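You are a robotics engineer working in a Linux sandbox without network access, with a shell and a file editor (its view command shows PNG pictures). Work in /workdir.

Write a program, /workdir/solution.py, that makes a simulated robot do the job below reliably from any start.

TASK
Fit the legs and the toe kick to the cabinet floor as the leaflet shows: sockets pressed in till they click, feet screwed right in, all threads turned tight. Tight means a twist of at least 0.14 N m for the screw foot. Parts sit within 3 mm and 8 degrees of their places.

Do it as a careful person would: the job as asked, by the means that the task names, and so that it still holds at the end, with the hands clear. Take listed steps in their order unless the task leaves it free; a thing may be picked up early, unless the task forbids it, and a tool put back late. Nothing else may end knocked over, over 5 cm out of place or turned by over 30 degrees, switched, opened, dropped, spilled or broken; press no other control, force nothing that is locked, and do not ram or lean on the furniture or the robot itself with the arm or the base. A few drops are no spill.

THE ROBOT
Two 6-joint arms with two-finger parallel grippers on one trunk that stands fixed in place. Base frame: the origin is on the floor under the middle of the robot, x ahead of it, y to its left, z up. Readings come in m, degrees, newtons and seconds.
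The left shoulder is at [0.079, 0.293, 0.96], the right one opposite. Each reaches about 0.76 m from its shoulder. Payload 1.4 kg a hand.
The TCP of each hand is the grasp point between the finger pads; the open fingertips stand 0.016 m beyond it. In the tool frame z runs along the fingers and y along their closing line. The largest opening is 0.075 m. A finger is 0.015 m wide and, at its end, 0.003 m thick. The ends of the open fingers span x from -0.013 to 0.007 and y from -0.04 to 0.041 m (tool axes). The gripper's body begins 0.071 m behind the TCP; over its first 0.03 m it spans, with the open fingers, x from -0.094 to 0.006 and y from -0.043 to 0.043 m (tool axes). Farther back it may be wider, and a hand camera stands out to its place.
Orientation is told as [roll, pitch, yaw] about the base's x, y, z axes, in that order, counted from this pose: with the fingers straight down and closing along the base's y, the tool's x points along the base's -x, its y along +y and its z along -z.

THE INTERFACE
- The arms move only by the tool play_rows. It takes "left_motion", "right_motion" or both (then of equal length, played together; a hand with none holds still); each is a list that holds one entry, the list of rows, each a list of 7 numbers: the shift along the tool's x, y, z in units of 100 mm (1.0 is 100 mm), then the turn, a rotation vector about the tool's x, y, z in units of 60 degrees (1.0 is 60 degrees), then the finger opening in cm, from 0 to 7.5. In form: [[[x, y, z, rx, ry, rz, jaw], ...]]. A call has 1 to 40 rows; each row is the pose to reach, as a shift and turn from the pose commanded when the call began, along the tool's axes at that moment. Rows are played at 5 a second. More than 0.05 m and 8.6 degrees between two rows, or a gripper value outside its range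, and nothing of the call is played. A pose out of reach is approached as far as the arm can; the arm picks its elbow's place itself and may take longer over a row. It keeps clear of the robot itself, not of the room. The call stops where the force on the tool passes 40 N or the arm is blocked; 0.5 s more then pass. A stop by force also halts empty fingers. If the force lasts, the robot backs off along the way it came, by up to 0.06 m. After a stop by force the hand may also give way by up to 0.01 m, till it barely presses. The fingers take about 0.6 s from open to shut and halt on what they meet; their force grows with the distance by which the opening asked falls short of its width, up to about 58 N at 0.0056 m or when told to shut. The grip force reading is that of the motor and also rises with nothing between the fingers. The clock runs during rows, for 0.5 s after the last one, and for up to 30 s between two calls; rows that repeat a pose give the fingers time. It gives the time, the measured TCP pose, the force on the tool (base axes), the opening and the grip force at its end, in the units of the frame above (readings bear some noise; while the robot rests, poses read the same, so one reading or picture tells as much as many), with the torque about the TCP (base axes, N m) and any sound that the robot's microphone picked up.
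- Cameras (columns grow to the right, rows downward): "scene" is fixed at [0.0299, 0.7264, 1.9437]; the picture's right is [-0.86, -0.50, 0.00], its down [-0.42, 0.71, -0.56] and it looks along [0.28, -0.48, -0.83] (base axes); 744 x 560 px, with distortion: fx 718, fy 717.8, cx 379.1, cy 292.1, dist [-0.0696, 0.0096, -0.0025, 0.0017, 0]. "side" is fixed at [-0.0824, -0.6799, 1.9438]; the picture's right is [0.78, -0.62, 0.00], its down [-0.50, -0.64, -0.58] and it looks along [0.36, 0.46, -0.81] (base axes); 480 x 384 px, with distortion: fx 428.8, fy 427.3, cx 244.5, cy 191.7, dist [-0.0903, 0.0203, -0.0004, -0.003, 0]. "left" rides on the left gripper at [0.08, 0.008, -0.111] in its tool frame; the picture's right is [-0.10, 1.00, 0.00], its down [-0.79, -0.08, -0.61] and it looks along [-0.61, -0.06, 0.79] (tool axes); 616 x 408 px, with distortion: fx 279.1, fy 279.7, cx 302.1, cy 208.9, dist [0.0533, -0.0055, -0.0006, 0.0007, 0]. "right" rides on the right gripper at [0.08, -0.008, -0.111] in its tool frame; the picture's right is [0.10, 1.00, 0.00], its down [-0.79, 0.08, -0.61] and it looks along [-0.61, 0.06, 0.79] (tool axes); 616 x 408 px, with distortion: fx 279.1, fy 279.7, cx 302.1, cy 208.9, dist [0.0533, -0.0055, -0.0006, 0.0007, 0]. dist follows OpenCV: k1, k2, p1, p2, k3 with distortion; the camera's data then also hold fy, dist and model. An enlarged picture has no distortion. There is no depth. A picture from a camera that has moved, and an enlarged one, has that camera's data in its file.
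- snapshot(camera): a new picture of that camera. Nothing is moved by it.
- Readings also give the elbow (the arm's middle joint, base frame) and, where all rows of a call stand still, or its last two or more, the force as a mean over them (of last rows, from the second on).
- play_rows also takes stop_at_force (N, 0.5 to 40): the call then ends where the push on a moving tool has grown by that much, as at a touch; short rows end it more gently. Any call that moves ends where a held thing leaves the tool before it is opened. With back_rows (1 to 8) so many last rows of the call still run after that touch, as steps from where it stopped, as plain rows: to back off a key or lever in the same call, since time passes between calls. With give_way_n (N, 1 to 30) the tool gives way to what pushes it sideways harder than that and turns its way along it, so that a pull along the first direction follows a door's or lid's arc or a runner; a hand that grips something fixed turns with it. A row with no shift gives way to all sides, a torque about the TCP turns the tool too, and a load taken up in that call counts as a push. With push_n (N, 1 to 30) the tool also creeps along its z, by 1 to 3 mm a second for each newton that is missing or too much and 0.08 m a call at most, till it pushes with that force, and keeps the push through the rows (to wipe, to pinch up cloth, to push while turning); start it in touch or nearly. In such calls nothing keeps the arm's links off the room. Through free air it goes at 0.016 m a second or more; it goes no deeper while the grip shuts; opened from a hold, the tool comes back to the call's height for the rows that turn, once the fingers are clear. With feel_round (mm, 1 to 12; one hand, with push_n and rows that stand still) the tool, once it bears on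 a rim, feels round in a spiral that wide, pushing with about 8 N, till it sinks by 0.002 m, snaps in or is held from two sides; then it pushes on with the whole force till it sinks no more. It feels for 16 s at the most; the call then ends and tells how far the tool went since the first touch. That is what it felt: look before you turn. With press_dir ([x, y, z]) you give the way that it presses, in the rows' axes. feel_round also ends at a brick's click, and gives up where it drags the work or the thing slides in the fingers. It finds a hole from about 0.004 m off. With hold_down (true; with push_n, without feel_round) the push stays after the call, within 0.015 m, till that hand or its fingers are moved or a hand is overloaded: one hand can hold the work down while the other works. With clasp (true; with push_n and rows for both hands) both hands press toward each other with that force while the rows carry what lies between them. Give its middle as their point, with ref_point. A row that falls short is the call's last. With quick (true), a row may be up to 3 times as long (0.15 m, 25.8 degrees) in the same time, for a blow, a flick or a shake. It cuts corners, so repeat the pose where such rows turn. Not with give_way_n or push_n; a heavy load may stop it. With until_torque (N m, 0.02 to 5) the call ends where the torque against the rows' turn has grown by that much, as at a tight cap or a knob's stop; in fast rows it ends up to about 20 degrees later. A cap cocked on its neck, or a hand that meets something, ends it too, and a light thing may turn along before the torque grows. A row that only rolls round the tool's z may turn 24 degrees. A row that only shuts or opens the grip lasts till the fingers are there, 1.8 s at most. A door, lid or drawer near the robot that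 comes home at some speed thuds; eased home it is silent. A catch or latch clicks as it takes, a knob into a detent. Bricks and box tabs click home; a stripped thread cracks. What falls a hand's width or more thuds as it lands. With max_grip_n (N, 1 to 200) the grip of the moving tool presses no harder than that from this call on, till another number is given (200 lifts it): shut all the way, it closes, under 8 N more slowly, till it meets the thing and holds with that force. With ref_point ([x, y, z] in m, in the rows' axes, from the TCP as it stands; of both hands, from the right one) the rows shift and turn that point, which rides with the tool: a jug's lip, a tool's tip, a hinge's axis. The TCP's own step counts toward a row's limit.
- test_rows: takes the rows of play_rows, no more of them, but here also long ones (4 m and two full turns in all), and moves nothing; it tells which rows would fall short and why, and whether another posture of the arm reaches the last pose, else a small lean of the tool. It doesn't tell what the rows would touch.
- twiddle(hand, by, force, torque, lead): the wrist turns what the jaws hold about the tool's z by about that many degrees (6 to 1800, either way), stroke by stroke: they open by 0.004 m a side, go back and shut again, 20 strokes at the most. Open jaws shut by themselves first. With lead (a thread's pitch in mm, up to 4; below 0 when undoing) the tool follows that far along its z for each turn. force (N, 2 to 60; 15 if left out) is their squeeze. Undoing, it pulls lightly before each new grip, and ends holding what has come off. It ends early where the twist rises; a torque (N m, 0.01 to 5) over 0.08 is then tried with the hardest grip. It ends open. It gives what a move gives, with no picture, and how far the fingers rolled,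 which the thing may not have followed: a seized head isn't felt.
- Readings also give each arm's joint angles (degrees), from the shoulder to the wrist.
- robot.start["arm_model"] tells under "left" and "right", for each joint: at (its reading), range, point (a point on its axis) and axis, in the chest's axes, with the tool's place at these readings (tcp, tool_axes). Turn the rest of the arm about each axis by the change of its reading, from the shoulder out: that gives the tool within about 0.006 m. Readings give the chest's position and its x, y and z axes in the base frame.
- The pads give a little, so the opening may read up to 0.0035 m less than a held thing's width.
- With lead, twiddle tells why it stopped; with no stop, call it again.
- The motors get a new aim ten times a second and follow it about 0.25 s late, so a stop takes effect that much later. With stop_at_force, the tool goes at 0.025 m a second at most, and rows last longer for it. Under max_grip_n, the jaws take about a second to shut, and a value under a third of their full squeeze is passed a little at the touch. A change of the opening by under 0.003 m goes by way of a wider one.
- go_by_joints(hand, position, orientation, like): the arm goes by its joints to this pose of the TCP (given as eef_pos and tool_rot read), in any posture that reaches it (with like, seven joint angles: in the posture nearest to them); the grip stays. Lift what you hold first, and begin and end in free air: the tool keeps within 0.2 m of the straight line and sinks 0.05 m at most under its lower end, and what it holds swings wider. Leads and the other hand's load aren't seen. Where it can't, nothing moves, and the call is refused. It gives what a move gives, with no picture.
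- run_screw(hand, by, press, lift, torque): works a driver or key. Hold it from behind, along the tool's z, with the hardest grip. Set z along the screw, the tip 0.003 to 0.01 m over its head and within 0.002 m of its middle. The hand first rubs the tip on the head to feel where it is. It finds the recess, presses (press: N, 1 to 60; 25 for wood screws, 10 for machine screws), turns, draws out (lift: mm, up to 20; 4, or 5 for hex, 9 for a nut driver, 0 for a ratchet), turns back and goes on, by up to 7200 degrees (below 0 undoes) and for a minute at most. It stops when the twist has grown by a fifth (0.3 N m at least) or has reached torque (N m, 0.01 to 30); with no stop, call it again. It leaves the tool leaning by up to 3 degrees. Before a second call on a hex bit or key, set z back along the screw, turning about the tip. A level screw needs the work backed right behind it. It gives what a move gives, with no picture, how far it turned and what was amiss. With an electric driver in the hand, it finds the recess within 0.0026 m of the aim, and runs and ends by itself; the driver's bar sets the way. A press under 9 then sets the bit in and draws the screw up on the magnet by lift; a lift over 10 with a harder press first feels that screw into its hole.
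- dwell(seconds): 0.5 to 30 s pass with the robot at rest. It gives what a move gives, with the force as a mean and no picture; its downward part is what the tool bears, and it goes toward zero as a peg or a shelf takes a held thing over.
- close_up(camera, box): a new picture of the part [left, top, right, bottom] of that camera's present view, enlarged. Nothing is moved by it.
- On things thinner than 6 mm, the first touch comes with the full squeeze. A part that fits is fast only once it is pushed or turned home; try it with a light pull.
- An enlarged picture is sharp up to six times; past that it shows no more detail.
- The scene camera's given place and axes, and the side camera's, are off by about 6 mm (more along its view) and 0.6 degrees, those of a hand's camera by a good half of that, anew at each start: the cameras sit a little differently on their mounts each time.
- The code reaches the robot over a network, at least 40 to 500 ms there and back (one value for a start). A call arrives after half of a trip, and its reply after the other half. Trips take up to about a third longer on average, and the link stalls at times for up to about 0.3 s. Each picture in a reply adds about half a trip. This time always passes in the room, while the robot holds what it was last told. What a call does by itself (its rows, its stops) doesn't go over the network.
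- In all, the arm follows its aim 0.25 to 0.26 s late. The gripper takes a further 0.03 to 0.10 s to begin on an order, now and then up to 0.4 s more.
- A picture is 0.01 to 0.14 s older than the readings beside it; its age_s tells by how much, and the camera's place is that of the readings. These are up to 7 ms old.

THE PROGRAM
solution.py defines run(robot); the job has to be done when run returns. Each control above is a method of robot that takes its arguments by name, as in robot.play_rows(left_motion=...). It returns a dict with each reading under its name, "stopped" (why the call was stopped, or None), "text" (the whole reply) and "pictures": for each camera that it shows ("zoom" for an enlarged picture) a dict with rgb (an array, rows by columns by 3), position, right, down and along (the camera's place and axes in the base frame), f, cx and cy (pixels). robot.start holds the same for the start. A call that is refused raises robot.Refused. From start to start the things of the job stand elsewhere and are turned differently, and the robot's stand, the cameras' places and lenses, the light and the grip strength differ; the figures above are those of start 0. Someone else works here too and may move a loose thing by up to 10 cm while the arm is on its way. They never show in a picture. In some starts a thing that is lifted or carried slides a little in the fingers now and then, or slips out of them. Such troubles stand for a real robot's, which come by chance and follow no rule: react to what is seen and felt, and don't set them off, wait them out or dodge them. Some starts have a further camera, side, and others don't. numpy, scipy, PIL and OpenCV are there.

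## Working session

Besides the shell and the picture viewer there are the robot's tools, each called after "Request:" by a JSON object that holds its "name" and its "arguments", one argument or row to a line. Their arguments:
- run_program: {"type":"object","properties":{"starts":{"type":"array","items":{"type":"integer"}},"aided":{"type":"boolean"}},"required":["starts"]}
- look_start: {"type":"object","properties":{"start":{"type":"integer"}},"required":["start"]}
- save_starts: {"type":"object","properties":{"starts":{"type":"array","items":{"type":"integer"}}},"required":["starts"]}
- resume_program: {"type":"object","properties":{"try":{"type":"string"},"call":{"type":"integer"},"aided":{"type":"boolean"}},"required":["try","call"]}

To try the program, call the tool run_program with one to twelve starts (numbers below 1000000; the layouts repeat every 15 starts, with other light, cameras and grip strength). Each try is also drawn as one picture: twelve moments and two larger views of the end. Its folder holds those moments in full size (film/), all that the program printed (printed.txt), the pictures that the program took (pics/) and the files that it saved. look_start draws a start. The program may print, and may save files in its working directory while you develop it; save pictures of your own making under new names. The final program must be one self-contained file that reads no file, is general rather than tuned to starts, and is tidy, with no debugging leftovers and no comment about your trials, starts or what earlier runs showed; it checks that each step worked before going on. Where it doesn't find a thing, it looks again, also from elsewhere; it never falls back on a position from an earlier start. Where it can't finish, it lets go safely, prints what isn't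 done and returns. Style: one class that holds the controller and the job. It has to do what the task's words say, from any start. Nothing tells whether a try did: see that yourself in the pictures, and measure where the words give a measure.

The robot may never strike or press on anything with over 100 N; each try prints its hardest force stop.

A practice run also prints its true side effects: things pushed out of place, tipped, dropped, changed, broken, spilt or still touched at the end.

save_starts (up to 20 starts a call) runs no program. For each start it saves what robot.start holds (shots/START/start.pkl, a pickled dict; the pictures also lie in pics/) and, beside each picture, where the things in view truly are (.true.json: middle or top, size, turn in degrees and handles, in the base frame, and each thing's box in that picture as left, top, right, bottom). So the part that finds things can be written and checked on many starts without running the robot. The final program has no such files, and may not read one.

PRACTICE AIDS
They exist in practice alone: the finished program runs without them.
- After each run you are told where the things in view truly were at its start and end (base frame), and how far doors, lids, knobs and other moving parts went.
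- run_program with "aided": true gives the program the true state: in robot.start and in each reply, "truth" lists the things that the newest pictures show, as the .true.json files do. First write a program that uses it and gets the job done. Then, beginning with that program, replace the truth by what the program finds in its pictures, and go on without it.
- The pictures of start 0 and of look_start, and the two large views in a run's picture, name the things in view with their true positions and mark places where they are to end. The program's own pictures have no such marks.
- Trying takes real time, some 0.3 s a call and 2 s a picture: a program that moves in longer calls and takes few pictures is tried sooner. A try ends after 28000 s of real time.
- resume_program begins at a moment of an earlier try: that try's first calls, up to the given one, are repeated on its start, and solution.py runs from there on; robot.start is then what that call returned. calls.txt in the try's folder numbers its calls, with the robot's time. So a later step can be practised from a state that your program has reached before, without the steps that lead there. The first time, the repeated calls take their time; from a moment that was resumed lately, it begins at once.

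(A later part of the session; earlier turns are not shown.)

```bash
cd /workdir; cat src/k_survey.py src/l_handle.py
```

```text
    # ---------------------------------------------------------------------------------- what is on the bench

    def things(self, name):
        return [thing for thing in self.loose if thing.kind.name == name]

    def known(self):
        return [*self.loose, *self.fitted.values()]

    def missing(self, name):
        return KINDS[name].count - sum(thing.kind.name == name for thing in self.known())

    def open_legs(self, name):
        return [leg for leg in (FRONT_LEGS if name == "clip" else range(len(LEGS))) if (name, leg) not in self.fitted]

    def screens(self, *without):
        return [(thing.kind.shape, thing.pose) for thing in self.known() if all(thing is not other for other in without)]

    def bodies(self, *without):
        return [*self.fixtures.values(), (FLOOR, np.eye(4)), *self.screens(*without)]

    def grounds(self):
        return [(FLOOR, np.eye(4)), *((HOLDER, holder.pose) for holder in self.things("holder"))]

    def forget(self, thing):
        self.loose = [other for other in self.loose if other is not thing]

    def find_leaflet(self):
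        views = [self.photo(name, carry(shift(0.3), TILE), 0) for name in self.stands]
        fit = search_views(views, KINDS["leaflet"], (0.2, 0.4, -0.2, 0.2))
        if not fit or fit.score < FOUND - 0.04 * self.setbacks:
            raise RuntimeError("the leaflet wasn't found")
        self.fixtures["leaflet"] = (LEAFLET_ROOM, fit.pose)

    def follow_floor(self):
        """Measures where the floor lies now, and refers everything to that."""
        views = [self.photo(name, FLOOR.corners, 0.25) for name in self.stands]
        fit = fit_shape(views, FLOOR, np.eye(4), resting_spread(np.eye(4), 4 * MM, 0.1 * MM, 1 * DEG, 0, 0.02 * DEG), self.screens())
        if not fit or fit.score < SURE:
            fit = best_of((fit, search_views(views, KINDS["floor"], (-0.15, 0.15, -0.15, 0.15))))
        if not fit or fit.score < LIKELY:
            return
        floor = level(*fit.pose[:2, 3], 0, heading(fit.pose))
        self.floor_seen = floor if self.floor_seen is None else self.floor_seen
        back = self.floor_seen @ inverse(floor)
        if np.abs(carry(back, HOLES) - HOLES).max() > 1 * MM:
            self.stands = {name: back @ pose for name, pose in self.stands.items()}
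            self.fixtures = {name: (shape, back @ pose) for name, (shape, pose) in self.fixtures.items()}
            for arm in self.arms:
                arm.stand = back @ arm.stand
            for thing in self.loose:
                thing.pose = thing.pose if ground_height(thing.pose[None, :3, 3], self.grounds()[:1])[0] else back @ thing.pose

    def refit(self, views, thing, sideways):
        """The fit of a resting thing near where it is thought to be, or None if too little of that place shows."""
        spread = resting_spread(thing.pose, sideways, 2 * MM, (1.5 if thing.kind.large else 5) * DEG,
                                20 * DEG * (thing.kind.name == "tube"))
        fit = fit_shape(views, thing.kind.shape, thing.pose, spread, [*self.grounds()[:1], *self.screens(thing)])
        return fit if fit and shows_enough(fit, thing.kind, 0.6) else None

    def rating(self, views, thing):
        """How well the cameras that should see a thing do show it; the better where two of them agree."""
        scores = {}
        for view in views:
            fit = self.refit([view], thing, 2.5 * MM)
            if fit:
                scores[view.name] = max(scores.get(view.name, 0), fit.score)
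        return np.mean(list(scores.values())) + 0.07 * (len(scores) - 1) if scores else 0.0

    def wanted(self, thing):
        """Whether a thing that seems to be seen is one that is missing."""
        middle = middle_of(thing)
        doubted = sum(np.linalg.norm(middle - place) < 15 * MM for place in self.doubts) > 1
        return self.missing(thing.kind.name) > 0 and not doubted and not overlaps(thing.kind, middle[None], self.known())[0]

    def accept(self, fits, score):
        for fit in sorted(fits, key=lambda one: -one.score):
            if fit.score > score and self.wanted(fit):
                self.loose.append(SimpleNamespace(kind=fit.kind, pose=fit.pose))

    def spot_things(self, views):
        """Looks in the views for what is missing: the large things first, then upright parts, then fallen ones.

        Gives the fits that remain in doubt.
        """
        fits = []
        for names, tilts, least, score in ((LARGE_THINGS, slice(1), FOUND, HINT), (LEG_PARTS, slice(1), HINT, SURE),
                                           (LEG_PARTS, slice(1, None), HINT, CERTAIN)):
            for view, name in itertools.product(views, names):
                if self.missing(name) and KINDS[name].tilts[tilts]:
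                    for fit in search_view(view, KINDS[name], KINDS[name].tilts[tilts], BENCH_AREA, self.grounds(),
                                           self.known(), 3 + 2 * self.missing(name)):
                        if fit.score > least and self.wanted(fit):
                            fit.score = self.rating(views, fit) if len(views) > 1 else fit.score
                            fits.append(fit)
                            self.accept([fit] * (name in LEG_PARTS), CERTAIN + 0.04)
            self.accept(fits, score)
        return sorted(filter(self.wanted, fits), key=lambda fit: -fit.score)

    def look_over(self, place):
        """A picture of a place on the bench from above, by the hand that gets there best; None if neither does."""
        choices = []
        for arm in self.arms:
            base = carry(arm.stand, [arm.links.base])[0]
            turn, pitch, height = np.array(list(itertools.product((0, -25, 25), range(-10, 46, 5), (0.19, 0.22, 0.25)))).T
            poses = tool_pose(height[:, None] * UP, np.arctan2(*(place - base[:2])[::-1]) + turn * DEG, pitch * DEG)
            cameras = poses @ arm.mount
            sights = cameras[:, :3, :3] @ (0, -0.3, 1)
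            poses[:, :2, 3] += place - (cameras[:, :3, 3] - sights * cameras[:, 2:3, 3] / sights[:, 2:])[:, :2]
            costs = pose_costs(arm, poses, OPEN, self.bodies() + [(BENCH, shift(z=0.1))], 0) + np.abs(pitch) / 10 - height * 15
            choices.append((costs.min(), arm, poses[costs.argmin()]))
        cost, arm, pose = min(choices, key=lambda choice: choice[0])
        if np.isinf(cost):
            return None
        self.travel(arm, joints_for(arm, pose)[0], blind=True)
        return self.photo(arm.name)

    def survey(self):
        """Finds every loose thing anew: in the fixed cameras, then with the hands' cameras what those don't show."""
        for arm in self.arms:
            self.park(arm, blind=True)
            self.renew_order(arm)
        self.follow_floor()
        views = [self.photo(name, carry(shift(y=y), TILE), 0) for y in (0.0, 0.34, -0.34) for name in self.stands]
        lost = [thing for thing in self.loose if self.rating(views, thing) < (FOUND if thing.kind.large else LIKELY)]
        for thing in lost:
            self.forget(thing)
        self.check_open_legs(views)
        hints, looks = self.spot_things(views), []
        for hint, place in [*((hint, middle_of(hint)[:2]) for hint in lost + hints), *((None, place) for place in LOOKOUTS)]:
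            needed = self.wanted(hint) if hint else any(map(self.missing, LARGE_THINGS + LEG_PARTS))
            if needed and all(np.linalg.norm(np.subtract(place, other)) > 60 * MM for other in looks):
                looks.append(place)
                view = self.look_over(np.array(place))
                hints += self.spot_things([view] if view else [])
        self.accept(hints, LIKELY)
        self.accept([hint for hint in hints if hint.kind.large], FOUND)
        for kick in self.things("toe kick"):
            fit = self.refit(views, kick, 6 * MM)
            kick.pose = fit.pose if fit and fit.score > LIKELY else kick.pose
            self.fixtures.setdefault("stand", (STAND_SHAPE, level(*kick.pose[:2, 3], 6 * MM, heading(kick.pose))))

    def check_open_legs(self, views):
        """Finds a part that has come to rest on its leg although it wasn't seen home."""
        for name in [name for name in LEG_PARTS if self.open_legs(name)][:1]:
            kind = KINDS[name]
            for leg in self.open_legs(name):
                yaws = YAWS if name == "clip" else YAWS[:1]
                spread = np.r_[np.array([1.5, 1.5, 3]) * MM, np.array([1, 1, 4]) * DEG]
                fits = [fit_shape(views, kind.shape, level(*LEGS[leg], kind.seat, yaw), spread, self.screens(), 1) for yaw in yaws]
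                fit = best_of(fits)
                if fit and fit.score > LIKELY and self.missing(name):
                    self.note_on_leg(SimpleNamespace(kind=kind, pose=fit.pose), leg, 1.5 * MM)

    def note_on_leg(self, part, leg, slack):
        """Counts a part that was seen on its leg as fitted if it is low enough and turned right, else as loose."""
        kind = part.kind
        turned = kind.name == "clip" and abs(heading(part.pose)) > CLIP_SLACK
        if turned or (part.pose[2, 3] > kind.seat + slack and kind.name != "foot"):
            self.loose.append(part)
        else:
            self.fitted[kind.name, leg] = part
            part.pose = level(*(part.pose[:2, 3] if kind.name != "socket" else LEGS[leg]), kind.seat, heading(part.pose))

    # -------------------------------------------------------------------------------------- taking and leaving

    def prospects(self, kind, tilted, fitting, without, reserved):
        """Where a part in the hand may go, with the cost from there on; and the cost onward from each grasp.

        It goes to an open leg if it is for fitting now, or to a free spot from which it is taken anew.
        """
        bodies, alike = self.bodies(*without), like_turns(kind)
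        goals = np.array([level(*LEGS[leg], kind.seat) for leg in self.open_legs(kind.name)])
        goal_costs = 6.0 * (goals[:, 0, 3] < 0)
        direct = np.min([folded(kind, grasp_table(self.arms, kind, goal, bodies, kind.entry - kind.seat + HOVER)) + cost
                         for goal, cost in zip(goals, goal_costs)], 0) + blindness(grasps(kind.name)[0][0])
        reserved = [*reserved, *((leg, 85 * MM) for leg in LEGS), *(((KICK_READY[0, 3], y), 60 * MM) for y in (-0.04, 0.04))]
        rests, tables, risks = [], [], []
        for number, spot in enumerate(staging_spots(self.bodies(), self.grounds(), reserved)):
            for tilt in kind.tilts[:2 if tilted and number < 7 else 1]:
                for yaw in YAWS[::2] if tilt else YAWS[:1]:
                    rest = level(*spot, yaw) @ resting(kind, tilt)
                    if distances(carry(shift(z=12 * MM) @ rest, kind.shape.corners), bodies).min() > 10 * MM:
                        table = grasp_table(self.arms, kind, rest, bodies)
                        for turn in range(1 if tilt and kind.name == "socket" else direct.shape[1]):
                            rests.append(rest @ spin(2, YAWS[turn]))
                            tables.append(folded(kind, np.roll(table, -turn, 1)))
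                            risks.append(6.0 * (kind.name == "tube" and not tilt))
        if not rests:
            raise RuntimeError("there is no free spot on the bench")
        held, rest_costs = staging_costs(direct, np.array(tables), np.array(risks))
        if not fitting:
            goal_costs, rest_costs = goal_costs + np.inf, np.minimum(rest_costs, 10 * STAGING)
            held = (np.array(tables) + rest_costs[:, None, None, None, None]).min(0)
        goals, rests = ((np.array(poses)[:, None] @ alike).reshape(-1, 4, 4) for poses in (goals, rests))
        return SimpleNamespace(held=np.tile(held, (1, len(alike), 1, 1)), goals=goals, rests=rests,
                               goal_costs=np.repeat(goal_costs, len(alike)), rest_costs=np.repeat(rest_costs, len(alike)))

    def rise_for(self, thing):
        """How far a thing has to be lifted to be free."""
        on_leg = np.linalg.norm(LEGS - thing.pose[:2, 3], axis=1).min() < 10 * MM
        return max(RISE, (thing.kind.entry + HOVER - thing.pose[2, 3]) * on_leg)

    def best_grasp(self, thing, prospects, without=(), near=None):
        """The best way to take a part; where an arm is given as near, one that differs little from how that stands."""
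        kind, bodies = thing.kind, self.bodies(thing, *without)
        poses = grasps(kind.name)[0]
        table = grasp_table(self.arms, kind, thing.pose, bodies, self.rise_for(thing)) + prospects.held
        table += self.random.uniform(0, min(self.setbacks, 4), table.shape[:3] + (1,))
        for number, arm in enumerate(self.arms):
            if arm is near:
                table[number] += 1.5 * (3 - np.einsum("ij,...ij", self.pose(arm)[:3, :3], (thing.pose @ poses)[..., :3, :3])) * 4
            elif near or self.parked(arm):
                table[number] += 5 if near else 1
        best = np.unravel_index(table.argmin(), table.shape)
        return SimpleNamespace(cost=table[best], arm=self.arms[best[0]], pose=poses[best[1:]], thing=thing, prospects=prospects)

    def plan(self, parts, fitting, without=(), reserved=()):
        """The best grasp of any of these parts of one kind, or None."""
        tilted = any(lean(part.pose) > 30 * DEG for part in parts)
        prospects = self.prospects(parts[0].kind, tilted, fitting, [*without, *parts[:len(parts) == 1]], reserved)
        best = min((self.best_grasp(part, prospects, without) for part in parts), key=lambda grasp: grasp.cost)
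        return best if np.isfinite(best.cost) else None

    def look_closely(self, arm, thing):
        """Measures a resting thing anew with the camera of the hand that is over it."""
        corners = carry(thing.pose, thing.kind.shape.corners)
        fit = self.refit([self.photo(arm.name, corners, 0.3)], thing, 4 * MM)
        if not fit or fit.score < LIKELY:
            fit = best_of((fit, self.refit([self.photo(arm.name, corners, 1.0)], thing, 10 * MM)))
        if not fit or fit.score < FOUND:
            self.doubts.append(middle_of(thing))
            self.forget(thing)
            raise RuntimeError(f"the {thing.kind.name} isn't where it was seen")
        thing.pose = fit.pose

    def go_over(self, grasp):
        grasp.arm.gap = min(grasp.thing.kind.width + SPARE, OPEN)
        self.travel(grasp.arm, joints_for(grasp.arm, shift(z=self.rise_for(grasp.thing)) @ grasp.thing.pose @ grasp.pose)[0])

    def fetch(self, grasp):
        """Goes to a part, looks at it, and takes it with the grasp that then seems best. Gives the arm, or None
        if the part turns out to lie so that no grasp serves."""
        thing = grasp.thing
        for _ in range(3):
            self.go_over(grasp)
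            arm = grasp.arm
            self.look_closely(arm, thing)
            grasp = self.best_grasp(thing, grasp.prospects, near=arm)
            if np.isinf(grasp.cost):
                return None
            if grasp.arm is arm and np.linalg.norm(to_twist(inverse(self.pose(arm)) @ thing.pose @ grasp.pose)[3:]) < 25 * DEG:
                break
        self.go_over(grasp)
        self.close_on(grasp.arm, thing, thing.pose @ grasp.pose)
        self.move(grasp.arm, shift(z=self.rise_for(thing)) @ thing.pose @ grasp.pose, 0.4)
        self.regard_load(grasp.arm)
        return grasp.arm

    def draw_nearer(self, nip):
        """Draws a part that no grasp reaches towards the arm, by the fingertips."""
        arm, part, how = nip.arm, nip.part, nips(nip.part.kind.name)
        arm.gap, place = how.gap, middle_of(part)
        self.travel(arm, joints_for(arm, shift(z=NIP_RISE) @ nip.hand @ how.back)[0])
        self.look_closely(arm, part)
        hand = rigid(place=middle_of(part) - place) @ nip.hand
        for pose in (shift(z=0.0 if how.gap else 12 * MM) @ hand @ how.back, hand):
            self.trim(arm, 0.7)
            self.move(arm, pose, 0.15)
        self.settle(arm, 1 * MM)
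        self.forget(part)
        self.surveyed = False
        self.set_gap(arm, 0, max_grip_n=10)
        for share in (0.1, 0.3, 0.6, 1):
            end = rigid(place=share * nip.way + how.lift * UP) @ hand
            self.move(arm, end, 0.15)
            self.trim(arm, 0.6)
        self.set_gap(arm, how.gap)
        self.move(arm, end @ how.back, 0.2)
        self.move(arm, shift(z=RISE) @ end @ how.back, 0.3)

    def close_on(self, arm, thing, hand):
        """Brings the open hand down to a pose at a thing, and grips the thing."""
        self.trim(arm)
        self.move(arm, shift(z=0.7 * RISE) @ hand)
        self.trim(arm, 0.7)
        self.move(arm, hand, 0.35)
        if self.settle(arm, 1.5 * MM) > 7 * MM:
            raise RuntimeError(f"the hand didn't get down to the {thing.kind.name}")
        self.set_gap(arm, 0, max_grip_n=200)
        self.forget(thing)
        if not -4.5 * MM < self.width(arm) - thing.kind.width < 2.5 * MM:
            raise RuntimeError(f"the fingers didn't close on the {thing.kind.name}")
        arm.load = SimpleNamespace(kind=thing.kind, grip=inverse(self.pose(arm)) @ thing.pose, width=self.width(arm), origin=thing.pose)

    def holds(self, arm):
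        return arm.load is not None and abs(self.width(arm) - arm.load.width) < 6 * MM

    def regard_load(self, arm, also=np.zeros((0, 3))):
        """Measures how a part sits in the hand, in a picture that also shows some points. Gives that picture."""
        load = arm.load
        if not self.holds(arm):
            raise RuntimeError(f"the {load.kind.name} has left the hand")
        view = self.photo(arm.name, np.vstack([carry(self.load_pose(arm), load.kind.shape.corners), also]))
        best = None
        for scale in (1, 3):
            fit = fit_shape([view], load.kind.shape, self.load_pose(arm), held_spread(load, scale), self.screens(), 3 * scale)
            best = fit if fit and (not best or fit.score > best.score) else best
            if best and best.score > SURE:
                break
        if not best or best.score < FOUND:
            raise RuntimeError(f"the {load.kind.name} isn't seen in the hand")
        load.grip = inverse(self.pose(arm)) @ best.pose
        return view

    def load_joints(self, arm, pose):
        """Joint angles that bring the load to a pose."""
        return joints_for(arm, pose @ inverse(arm.load.grip))[0]

    def bear(self, arm, pose, force):
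        """Aims the load at a pose and bears down on it with a force."""
        order = self.load_joints(arm, pose) + self.leaning(arm, -UP * force, pose[:3, 3])
        stopped = self.play(arm, np.array([order, order]))
        if not self.holds(arm):
            raise RuntimeError(f"the {arm.load.kind.name} has left the hand")
        return stopped

    def release(self, arm, rise):
        """Eases off, opens the fingers and rises."""
        self.play(arm, arm.joints[None])
        hand, arm.load = true_pose(arm, arm.aim), None
        self.set_gap(arm, self.width(arm) + SPARE + 2 * MM)
        self.move(arm, shift(z=rise) @ hand, 0.5)

    def best_place(self, arm, poses, costs, rise):
        """The cost and the pose of the best of some places for the load."""
        usable = np.isfinite(costs)
        costs = costs[usable] + pose_costs(arm, poses[usable] @ inverse(arm.load.grip), arm.load.width + SPARE, self.bodies(), rise, 25 * DEG)
        return (costs.min(), poses[usable][costs.argmin()]) if len(costs) else (np.inf, None)

    def set_down(self, arm, prospects):
        """Sets the load down on the best free spot, or else where it came from."""
        cost, rest = self.best_place(arm, prospects.rests, np.minimum(prospects.rest_costs, 10 * STAGING), RISE)
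        rest, kind = rest if np.isfinite(cost) else arm.load.origin, arm.load.kind
        self.travel(arm, self.load_joints(arm, shift(z=RISE) @ rest))
        self.regard_load(arm)
        self.trim(arm)
        self.move(arm, shift(z=8 * MM) @ rest @ inverse(arm.load.grip), 0.4)
        self.trim(arm, 0.7)
        self.move(arm, shift(z=-1 * MM) @ rest @ inverse(arm.load.grip), 0.06)
        self.bear(arm, shift(z=-3 * MM) @ rest, 2)
        thing = SimpleNamespace(kind=kind, pose=shift(*(self.load_pose(arm) - rest)[:2, 3]) @ rest)
        self.loose.append(thing)
        self.release(arm, RISE)
        self.look_closely(arm, thing)
```

```bash
cd /workdir; cat src/m_job.py
```

```text
    # ------------------------------------------------------------------------------------------------ the legs

    def advance(self, name):
        """Brings one part of a kind to its leg, or does what has to come before that."""
        legs = LEGS[self.open_legs(name)]
        strays = [thing for thing in self.loose if thing.kind.name in LEG_PARTS
                  and np.linalg.norm(legs - middle_of(thing)[:2], axis=1).min() < 70 * MM]
        parts = strays[:1] or self.things(name)
        if not parts:
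            self.doubts = []
            raise RuntimeError(f"no {name} is to be seen")
        fitting = parts[0].kind.name == name
        grasp = self.plan(parts, fitting) or self.make_way(parts, legs, fitting)
        arm = grasp and self.fetch(grasp)
        if arm:
            self.deliver(arm, grasp.prospects)

    def nip_for(self, parts, without=()):
        """The best way to draw one of some parts nearer, of those that no hand can grasp; or None."""
        far = [part for part in parts if np.isinf(grasp_table(self.arms, part.kind, part.pose, self.bodies(part, *without)).min())]
        nips_found = [best_nip(self.arms, part, self.bodies(part, *without)) for part in far or parts * (self.setbacks > 2)]
        return min(filter(None, nips_found), key=lambda nip: nip.cost, default=None)

    def make_way(self, parts, legs, fitting):
        """Where none of some parts can be brought to its place: draws one nearer, or stands the toe kick elsewhere, or
        gives the grasp with which to take another part out of the way."""
        places = np.vstack([[middle_of(part) for part in parts], np.c_[legs, [FLOOR_TOP] * len(legs)]])
        others = [thing for thing in self.loose if thing.kind.name != "holder" and all(thing is not part for part in parts)
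                  and apart(thing.pose, KICK_READY) > 20 * MM]
        others = sorted(others, key=lambda thing: distances(places, [(thing.kind.shape, thing.pose)], 0.3).min())[:4]
        nip = self.nip_for(parts)
        options = [(nip.cost, None)] if nip else []
        for group in [[other] for other in others] + [others] * (len(others) > 1):
            way = self.plan(parts, fitting, group) or self.nip_for(parts, group)
            options += [(way.cost + 50 * len(group) ** 2 * (len(group) > 1) + STAGING * (1 + 2 * other.kind.large), other)
                        for other in group if way]
        for _, other in sorted(options, key=lambda option: option[0]):
            if other is None:
                return self.draw_nearer(nip)
            if other.kind.large:
                return self.stand_kick()
            grasp = self.plan([other], False, reserved=[(middle_of(part), 0.17) for part in parts])
            if grasp:
                return grasp
        for part in parts:
            self.doubts.append(middle_of(part))
            self.forget(part)
        raise RuntimeError(f"no {parts[0].kind.name} can be brought to its place")

    def deliver(self, arm, prospects):
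        """Fits the part in the hand where it can go straight to a leg; else sets it down."""
        kind = arm.load.kind
        for _ in range(2):
            cost, goal = self.best_place(arm, prospects.goals, prospects.goal_costs, kind.entry - kind.seat + HOVER)
            cost += blindness(inverse(arm.load.grip))
            if np.isinf(cost) or cost > self.best_place(arm, prospects.rests, prospects.rest_costs, RISE)[0] + 4:
                break
            leg = int(np.linalg.norm(LEGS - goal[:2, 3], axis=1).argmin())
            entry = self.take_aim(arm, leg, shift(z=kind.entry - kind.seat) @ goal)
            if entry is not None and self.feel_in(arm, entry):
                return self.leave_on_leg(arm, leg)
            self.move(arm, shift(z=kind.entry + HOVER - self.load_pose(arm)[2, 3]) @ true_pose(arm, arm.aim), 0.4)
        self.set_down(arm, prospects)

    def take_aim(self, arm, leg, entry):
        """Brings a part over its leg and sees both in one picture. Gives the pose in which it should enter, or None
        if it has slid in the fingers so far that the hand can't bring it there."""
        kind = arm.load.kind
        support = self.fitted.get(({"tube": "socket", "clip": "tube", "foot": "tube"}.get(kind.name), leg))
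        shape, pose = (support.kind.shape, support.pose) if support else (LEG_HOLES, shift(*LEGS[leg]))
        self.travel(arm, self.load_joints(arm, shift(z=HOVER) @ entry))
        view = self.regard_load(arm, carry(pose, shape.corners))
        spread = np.r_[np.array([2.5, 2.5, 0.2]) * MM, np.array([1, 1, 0] if kind.entry > 0.1 else [0.1, 0.1, 0.5]) * DEG + 1e-4]
        fit = fit_shape([view], shape, pose, spread, [(kind.shape, self.load_pose(arm)), *self.screens(support)])
        if fit and fit.score < FOUND:
            raise RuntimeError("the leg isn't where it was seen")
        if fit:
            entry = shift(*(carry(fit.pose, [(0, 0, kind.entry - pose[2, 3])])[0] - entry[:3, 3])[:2]) @ entry
        cost = pose_costs(arm, (shift(z=kind.seat - kind.entry) @ entry @ inverse(arm.load.grip))[None], arm.load.width,
                          self.bodies(), kind.entry - kind.seat, 25 * DEG)
        self.trim(arm)
        return entry if np.isfinite(cost[0]) else None

    def tap(self, arm, pose, force):
        """Lowers the load onto a pose and bears on it lightly. Tells where it got to from there."""
        path = np.array([self.load_joints(arm, shift(z=height * MM) @ pose) for height in (10, 10, 7, 4, 1.5, -2, -5)])
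        stopped = self.play(arm, path[:4])
        self.trim(arm, 0.6)
        stopped = stopped or self.play(arm, path[4:] + np.outer((0, 0.5, 1), self.leaning(arm, -UP * force, pose[:3, 3])))
        if not self.holds(arm) or (stopped and "reach" not in stopped):
            raise RuntimeError(f"the {arm.load.kind.name} was stopped over its leg: {stopped}")
        return self.load_pose(arm)[:3, 3] - pose[:3, 3]

    def feel_in(self, arm, entry):
        """Taps wherever the opening most likely is, until the part sinks in and goes home. Tells whether it did."""
        offsets = np.moveaxis(np.mgrid[-20:21, -20:21], 0, -1) * 0.25 * MM
        squares = (offsets ** 2).sum(-1) / MM ** 2
        belief, heights, drift = np.exp(-squares / 2) + 0.03 * np.exp(-squares / 12), [], np.zeros(2)
        for _ in range(12):
            aim = offsets.reshape(-1, 2)[ndimage.gaussian_filter(belief, 3.2).argmax()]
            rim = np.clip(np.median(heights) + 1 * MM, -2 * MM, 4 * MM) if heights else 0.0
            reached = self.tap(arm, shift(*aim - drift, rim) @ entry, 5 if arm.load.kind.name == "socket" else 3) + (*aim - drift, rim)
            sunk = reached[2] < np.median([-0.7 * MM, *heights]) - 1.3 * MM
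            if sunk and self.push_home(arm, shift(*reached[:2]) @ entry):
                return True
            heights.append(reached[2])
            drift = np.clip(drift + 0.4 * (reached[:2] - aim), -3 * MM, 3 * MM)
            belief *= 1 - 0.9 / (1 + np.exp((np.linalg.norm(offsets - reached[:2], axis=-1) - 1 * MM) / (0.2 * MM)))
        return False

    def push_home(self, arm, entry):
        """Presses a socket in until it clicks, or slides another part down as far as it goes. Tells whether it got there."""
        kind = arm.load.kind
        if kind.name == "socket":
            self.clicked = False
            for force in (8, 14, 19, 24, 29, 33):
                stopped = self.bear(arm, shift(z=-6 * MM) @ entry, force)
                if self.clicked or stopped or (force > 12 and self.load_pose(arm)[2, 3] > kind.entry - 2 * MM):
                    break
            return self.clicked or self.load_pose(arm)[2, 3] < kind.seat + 1 * MM
        seat = shift(z=kind.seat - kind.entry) @ entry
        if kind.name == "clip":
            seat = level(*(self.fitted["tube", int(np.linalg.norm(LEGS - seat[:2, 3], axis=1).argmin())].pose[:2, 3] + seat[:2, 3]) / 2, kind.seat)
        way = blend(entry, seat, np.linspace(0, 1, 3 + int((kind.entry - kind.seat) / (8 * MM)))[1:])
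        self.play(arm, self.load_joints(arm, way) + self.leaning(arm, -UP * 2, seat[:3, 3]))
        for force, turn in ((4, 0), (7, 4), (7, -4), (10, 0)):
            self.bear(arm, shift(z=-2 * MM) @ seat @ spin(2, turn * DEG), force)
            if self.load_pose(arm)[2, 3] < kind.seat + 2.5 * MM:
                return True
        return False

    def leave_on_leg(self, arm, leg):
        """Lets go of a part on its leg, a clip with its tab turned exactly to the front, and checks how it sits."""
        kind = arm.load.kind
        for _ in range(3 * (kind.name == "clip")):
            self.play(arm, arm.joints[None])
            self.regard_load(arm)
            here = self.load_pose(arm)
            if abs(heading(here)) < 0.8 * DEG:
                break
            self.play(arm, self.load_joints(arm, here @ spin(2, -heading(here)))[None])
        part = SimpleNamespace(kind=kind, pose=level(*self.load_pose(arm)[:2, 3], kind.seat, heading(self.load_pose(arm))))
        self.release(arm, kind.entry - kind.seat + HOVER)
        view = self.photo(arm.name, carry(part.pose, kind.shape.corners), 0.3)
        fit = fit_shape([view], kind.shape, part.pose, np.r_[np.array([1.5, 1.5, 3]) * MM, np.array([1, 1, 3]) * DEG], self.screens())
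        if not fit or fit.score < FOUND:
            raise RuntimeError(f"the {kind.name} isn't seen on its leg")
        part.pose = fit.pose
        self.note_on_leg(part, leg, 5 * MM)

    def screw_arc(self, foot):
        """The arm that can turn a foot farthest in one stroke, its grasp, the middle and the angle of the stroke, and
        the turn at which the hand comes and goes."""
        kind, choices = foot.kind, []
        for arm, pitch in itertools.product(self.arms, np.arange(0, 56, 5) * DEG):
            grasp = grasp_poses(kind.grip * UP, 0, pitch, BACKS[0] * np.sin(pitch))
            base = carry(arm.stand, [arm.links.base])[0]
            yaws = np.arctan2(*(foot.pose[:2, 3] - base[:2])[::-1]) + np.arange(115, -116, -5) * DEG
            poses = rigid(about(2, yaws), (*foot.pose[:2, 3], FOOT_HOME)) @ grasp
            turning, leaving = (np.isfinite(pose_costs(arm, poses, OPEN, self.bodies(foot), height - FOOT_HOME, margin=(6 * MM, room)))
                                for height, room in ((kind.seat, 5 * DEG), (OVER_FOOT, 2 * DEG)))
            for run in ndimage.find_objects(ndimage.label(turning)[0]):
                stroke, middle = min(np.ptp(yaws[run]), np.pi), yaws[run].mean()
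                merit = stroke * (1 - 0.6 * pitch) - 2 * (len(arm.sightings) < 5)
                if stroke > 17 * DEG and leaving[run].any():
                    choices.append(SimpleNamespace(arm=arm, grasp=grasp, middle=middle, stroke=stroke, merit=merit,
                                                   door=min(middle - yaws[run][leaving[run]], key=abs)))
        if not choices:
            raise RuntimeError("no hand can turn the foot")
        return max(choices, key=lambda choice: choice.merit)

    def arc_joints(self, arc, turns, heights):
        """Joint angles for the hand at a foot, turned clockwise from the middle of its stroke, with the foot at some heights."""
        places = np.r_[arc.axis, 0] + np.multiply.outer(heights, UP)
        return joints_for(arc.arm, rigid(about(2, arc.middle - np.asarray(turns)), places) @ arc.grasp)[0]

    def screw(self, leg):
        """Screws a foot in with a light grip by as much as the pictures show to be left, then tightens it with a hard one."""
        foot = self.fitted["foot", leg]
        arc = self.screw_arc(foot)
        arm, arc.axis, arc.arm.gap, tight = arc.arm, foot.pose[:2, 3], OPEN, False
        self.travel(arm, self.arc_joints(arc, arc.door, OVER_FOOT))
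        for _ in range(10):
            height = self.see_foot(arm, foot)
            if not hasattr(foot, "home"):
                foot.home = np.clip(height - foot.kind.seat, -3 * MM, 3 * MM) + FOOT_HOME
            left = (height - foot.home) / THREAD_PITCH * 2 * np.pi
            if tight and height < foot.home + 2.5 * MM:
                return self.tight.add(leg)
            arc.axis = (foot.pose[:2, 3] + LEGS[leg]) / 2
            self.trim(arm)
            self.follow(arm, self.arc_joints(arc, arc.door, height + np.array([20, 8, 0]) * MM))
            self.trim(arm, 0.5)
            if left > 50 * DEG and not tight:
                height = self.spin_foot(arc, height, left)
            else:
                tight = self.tighten(arc, height)
                foot.home -= 0.6 * MM * (not tight)
            self.follow(arm, self.arc_joints(arc, arc.door, np.linspace(height, OVER_FOOT, 4)))
        raise RuntimeError("the foot doesn't come right in and tight")

    def see_foot(self, arm, foot):
        """Measures a foot on its tube, and tells the height of its lower end."""
        view = self.photo(arm.name, carry(foot.pose, FOOT.corners), 0.5)
        spread = np.r_[np.array([3, 3, 3]) * MM, 1.5 * DEG, 1.5 * DEG, 1e-4]
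        fits = [fit_shape([view], FOOT, level(*foot.pose[:2, 3], z), spread, self.screens(foot), 2)
                for z in np.linspace(FOOT_HOME, foot.kind.seat, 3)]
        fit = best_of(fits)
        if not fit or fit.score < FOUND:
            self.fitted = {key: part for key, part in self.fitted.items() if part is not foot}
            raise RuntimeError("the foot isn't seen on its tube")
        foot.pose = level(*carry(fit.pose, [foot.kind.grip * UP])[0, :2], fit.pose[2, 3])
        return fit.pose[2, 3]

    def swing(self, arc, start, end, heights):
        """Turns the hand about the foot's axis."""
        count = 2 + int(abs(end - start) / (14 * DEG))
        self.follow(arc.arm, self.arc_joints(arc, np.linspace(start, end, count), np.linspace(*heights, count)), quick=True)

    def grip_foot(self, arm, force):
        self.set_gap(arm, 0, max_grip_n=force)
        if abs(self.width(arm) - KINDS["foot"].width) > 5 * MM:
            raise RuntimeError("the fingers didn't close on the foot")

    def open_hand(self, arm):
        self.play(arm, arm.joints[None])
        self.set_gap(arm, OPEN)

    def spin_foot(self, arc, height, angle):
        """Turns a foot in by an angle, stroke by stroke, with a grip that slips at the stop. Tells how high it should be then."""
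        strokes = int(np.ceil(angle / arc.stroke))
        arm, half, now = arc.arm, angle / strokes / 2, arc.door
        for _ in range(strokes):
            self.swing(arc, now, -half, (height, height))
            self.grip_foot(arm, 14)
            lower = height - THREAD_PITCH * half / np.pi
            self.swing(arc, -half, half, (height - 1 * MM, lower - 1 * MM))
            now, height, stalled = half, lower, self.reading[f"{arm.name}_torque"][2] > 0.2
            self.open_hand(arm)
            if stalled:
                break
        self.swing(arc, now, arc.door, (height, height))
        return height

    def tighten(self, arc, height):
        """Twists a foot with the hardest grip, a little farther each time. Tells whether it stood the twist."""
        arm, tight = arc.arm, False
        turns = np.arange(-1, 1, 3 * DEG / min(arc.stroke / 2, 35 * DEG)) * min(arc.stroke / 2, 35 * DEG)
        self.swing(arc, arc.door, turns[0], (height, height))
        self.grip_foot(arm, 200)
        for turn in turns[1:]:
            self.follow(arm, self.arc_joints(arc, [turn], height - 1 * MM))
            tight = self.reading[f"{arm.name}_torque"][2] > TIGHT
            if tight:
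                break
        self.open_hand(arm)
        self.swing(arc, turn, arc.door, (height, height))
        return tight
```

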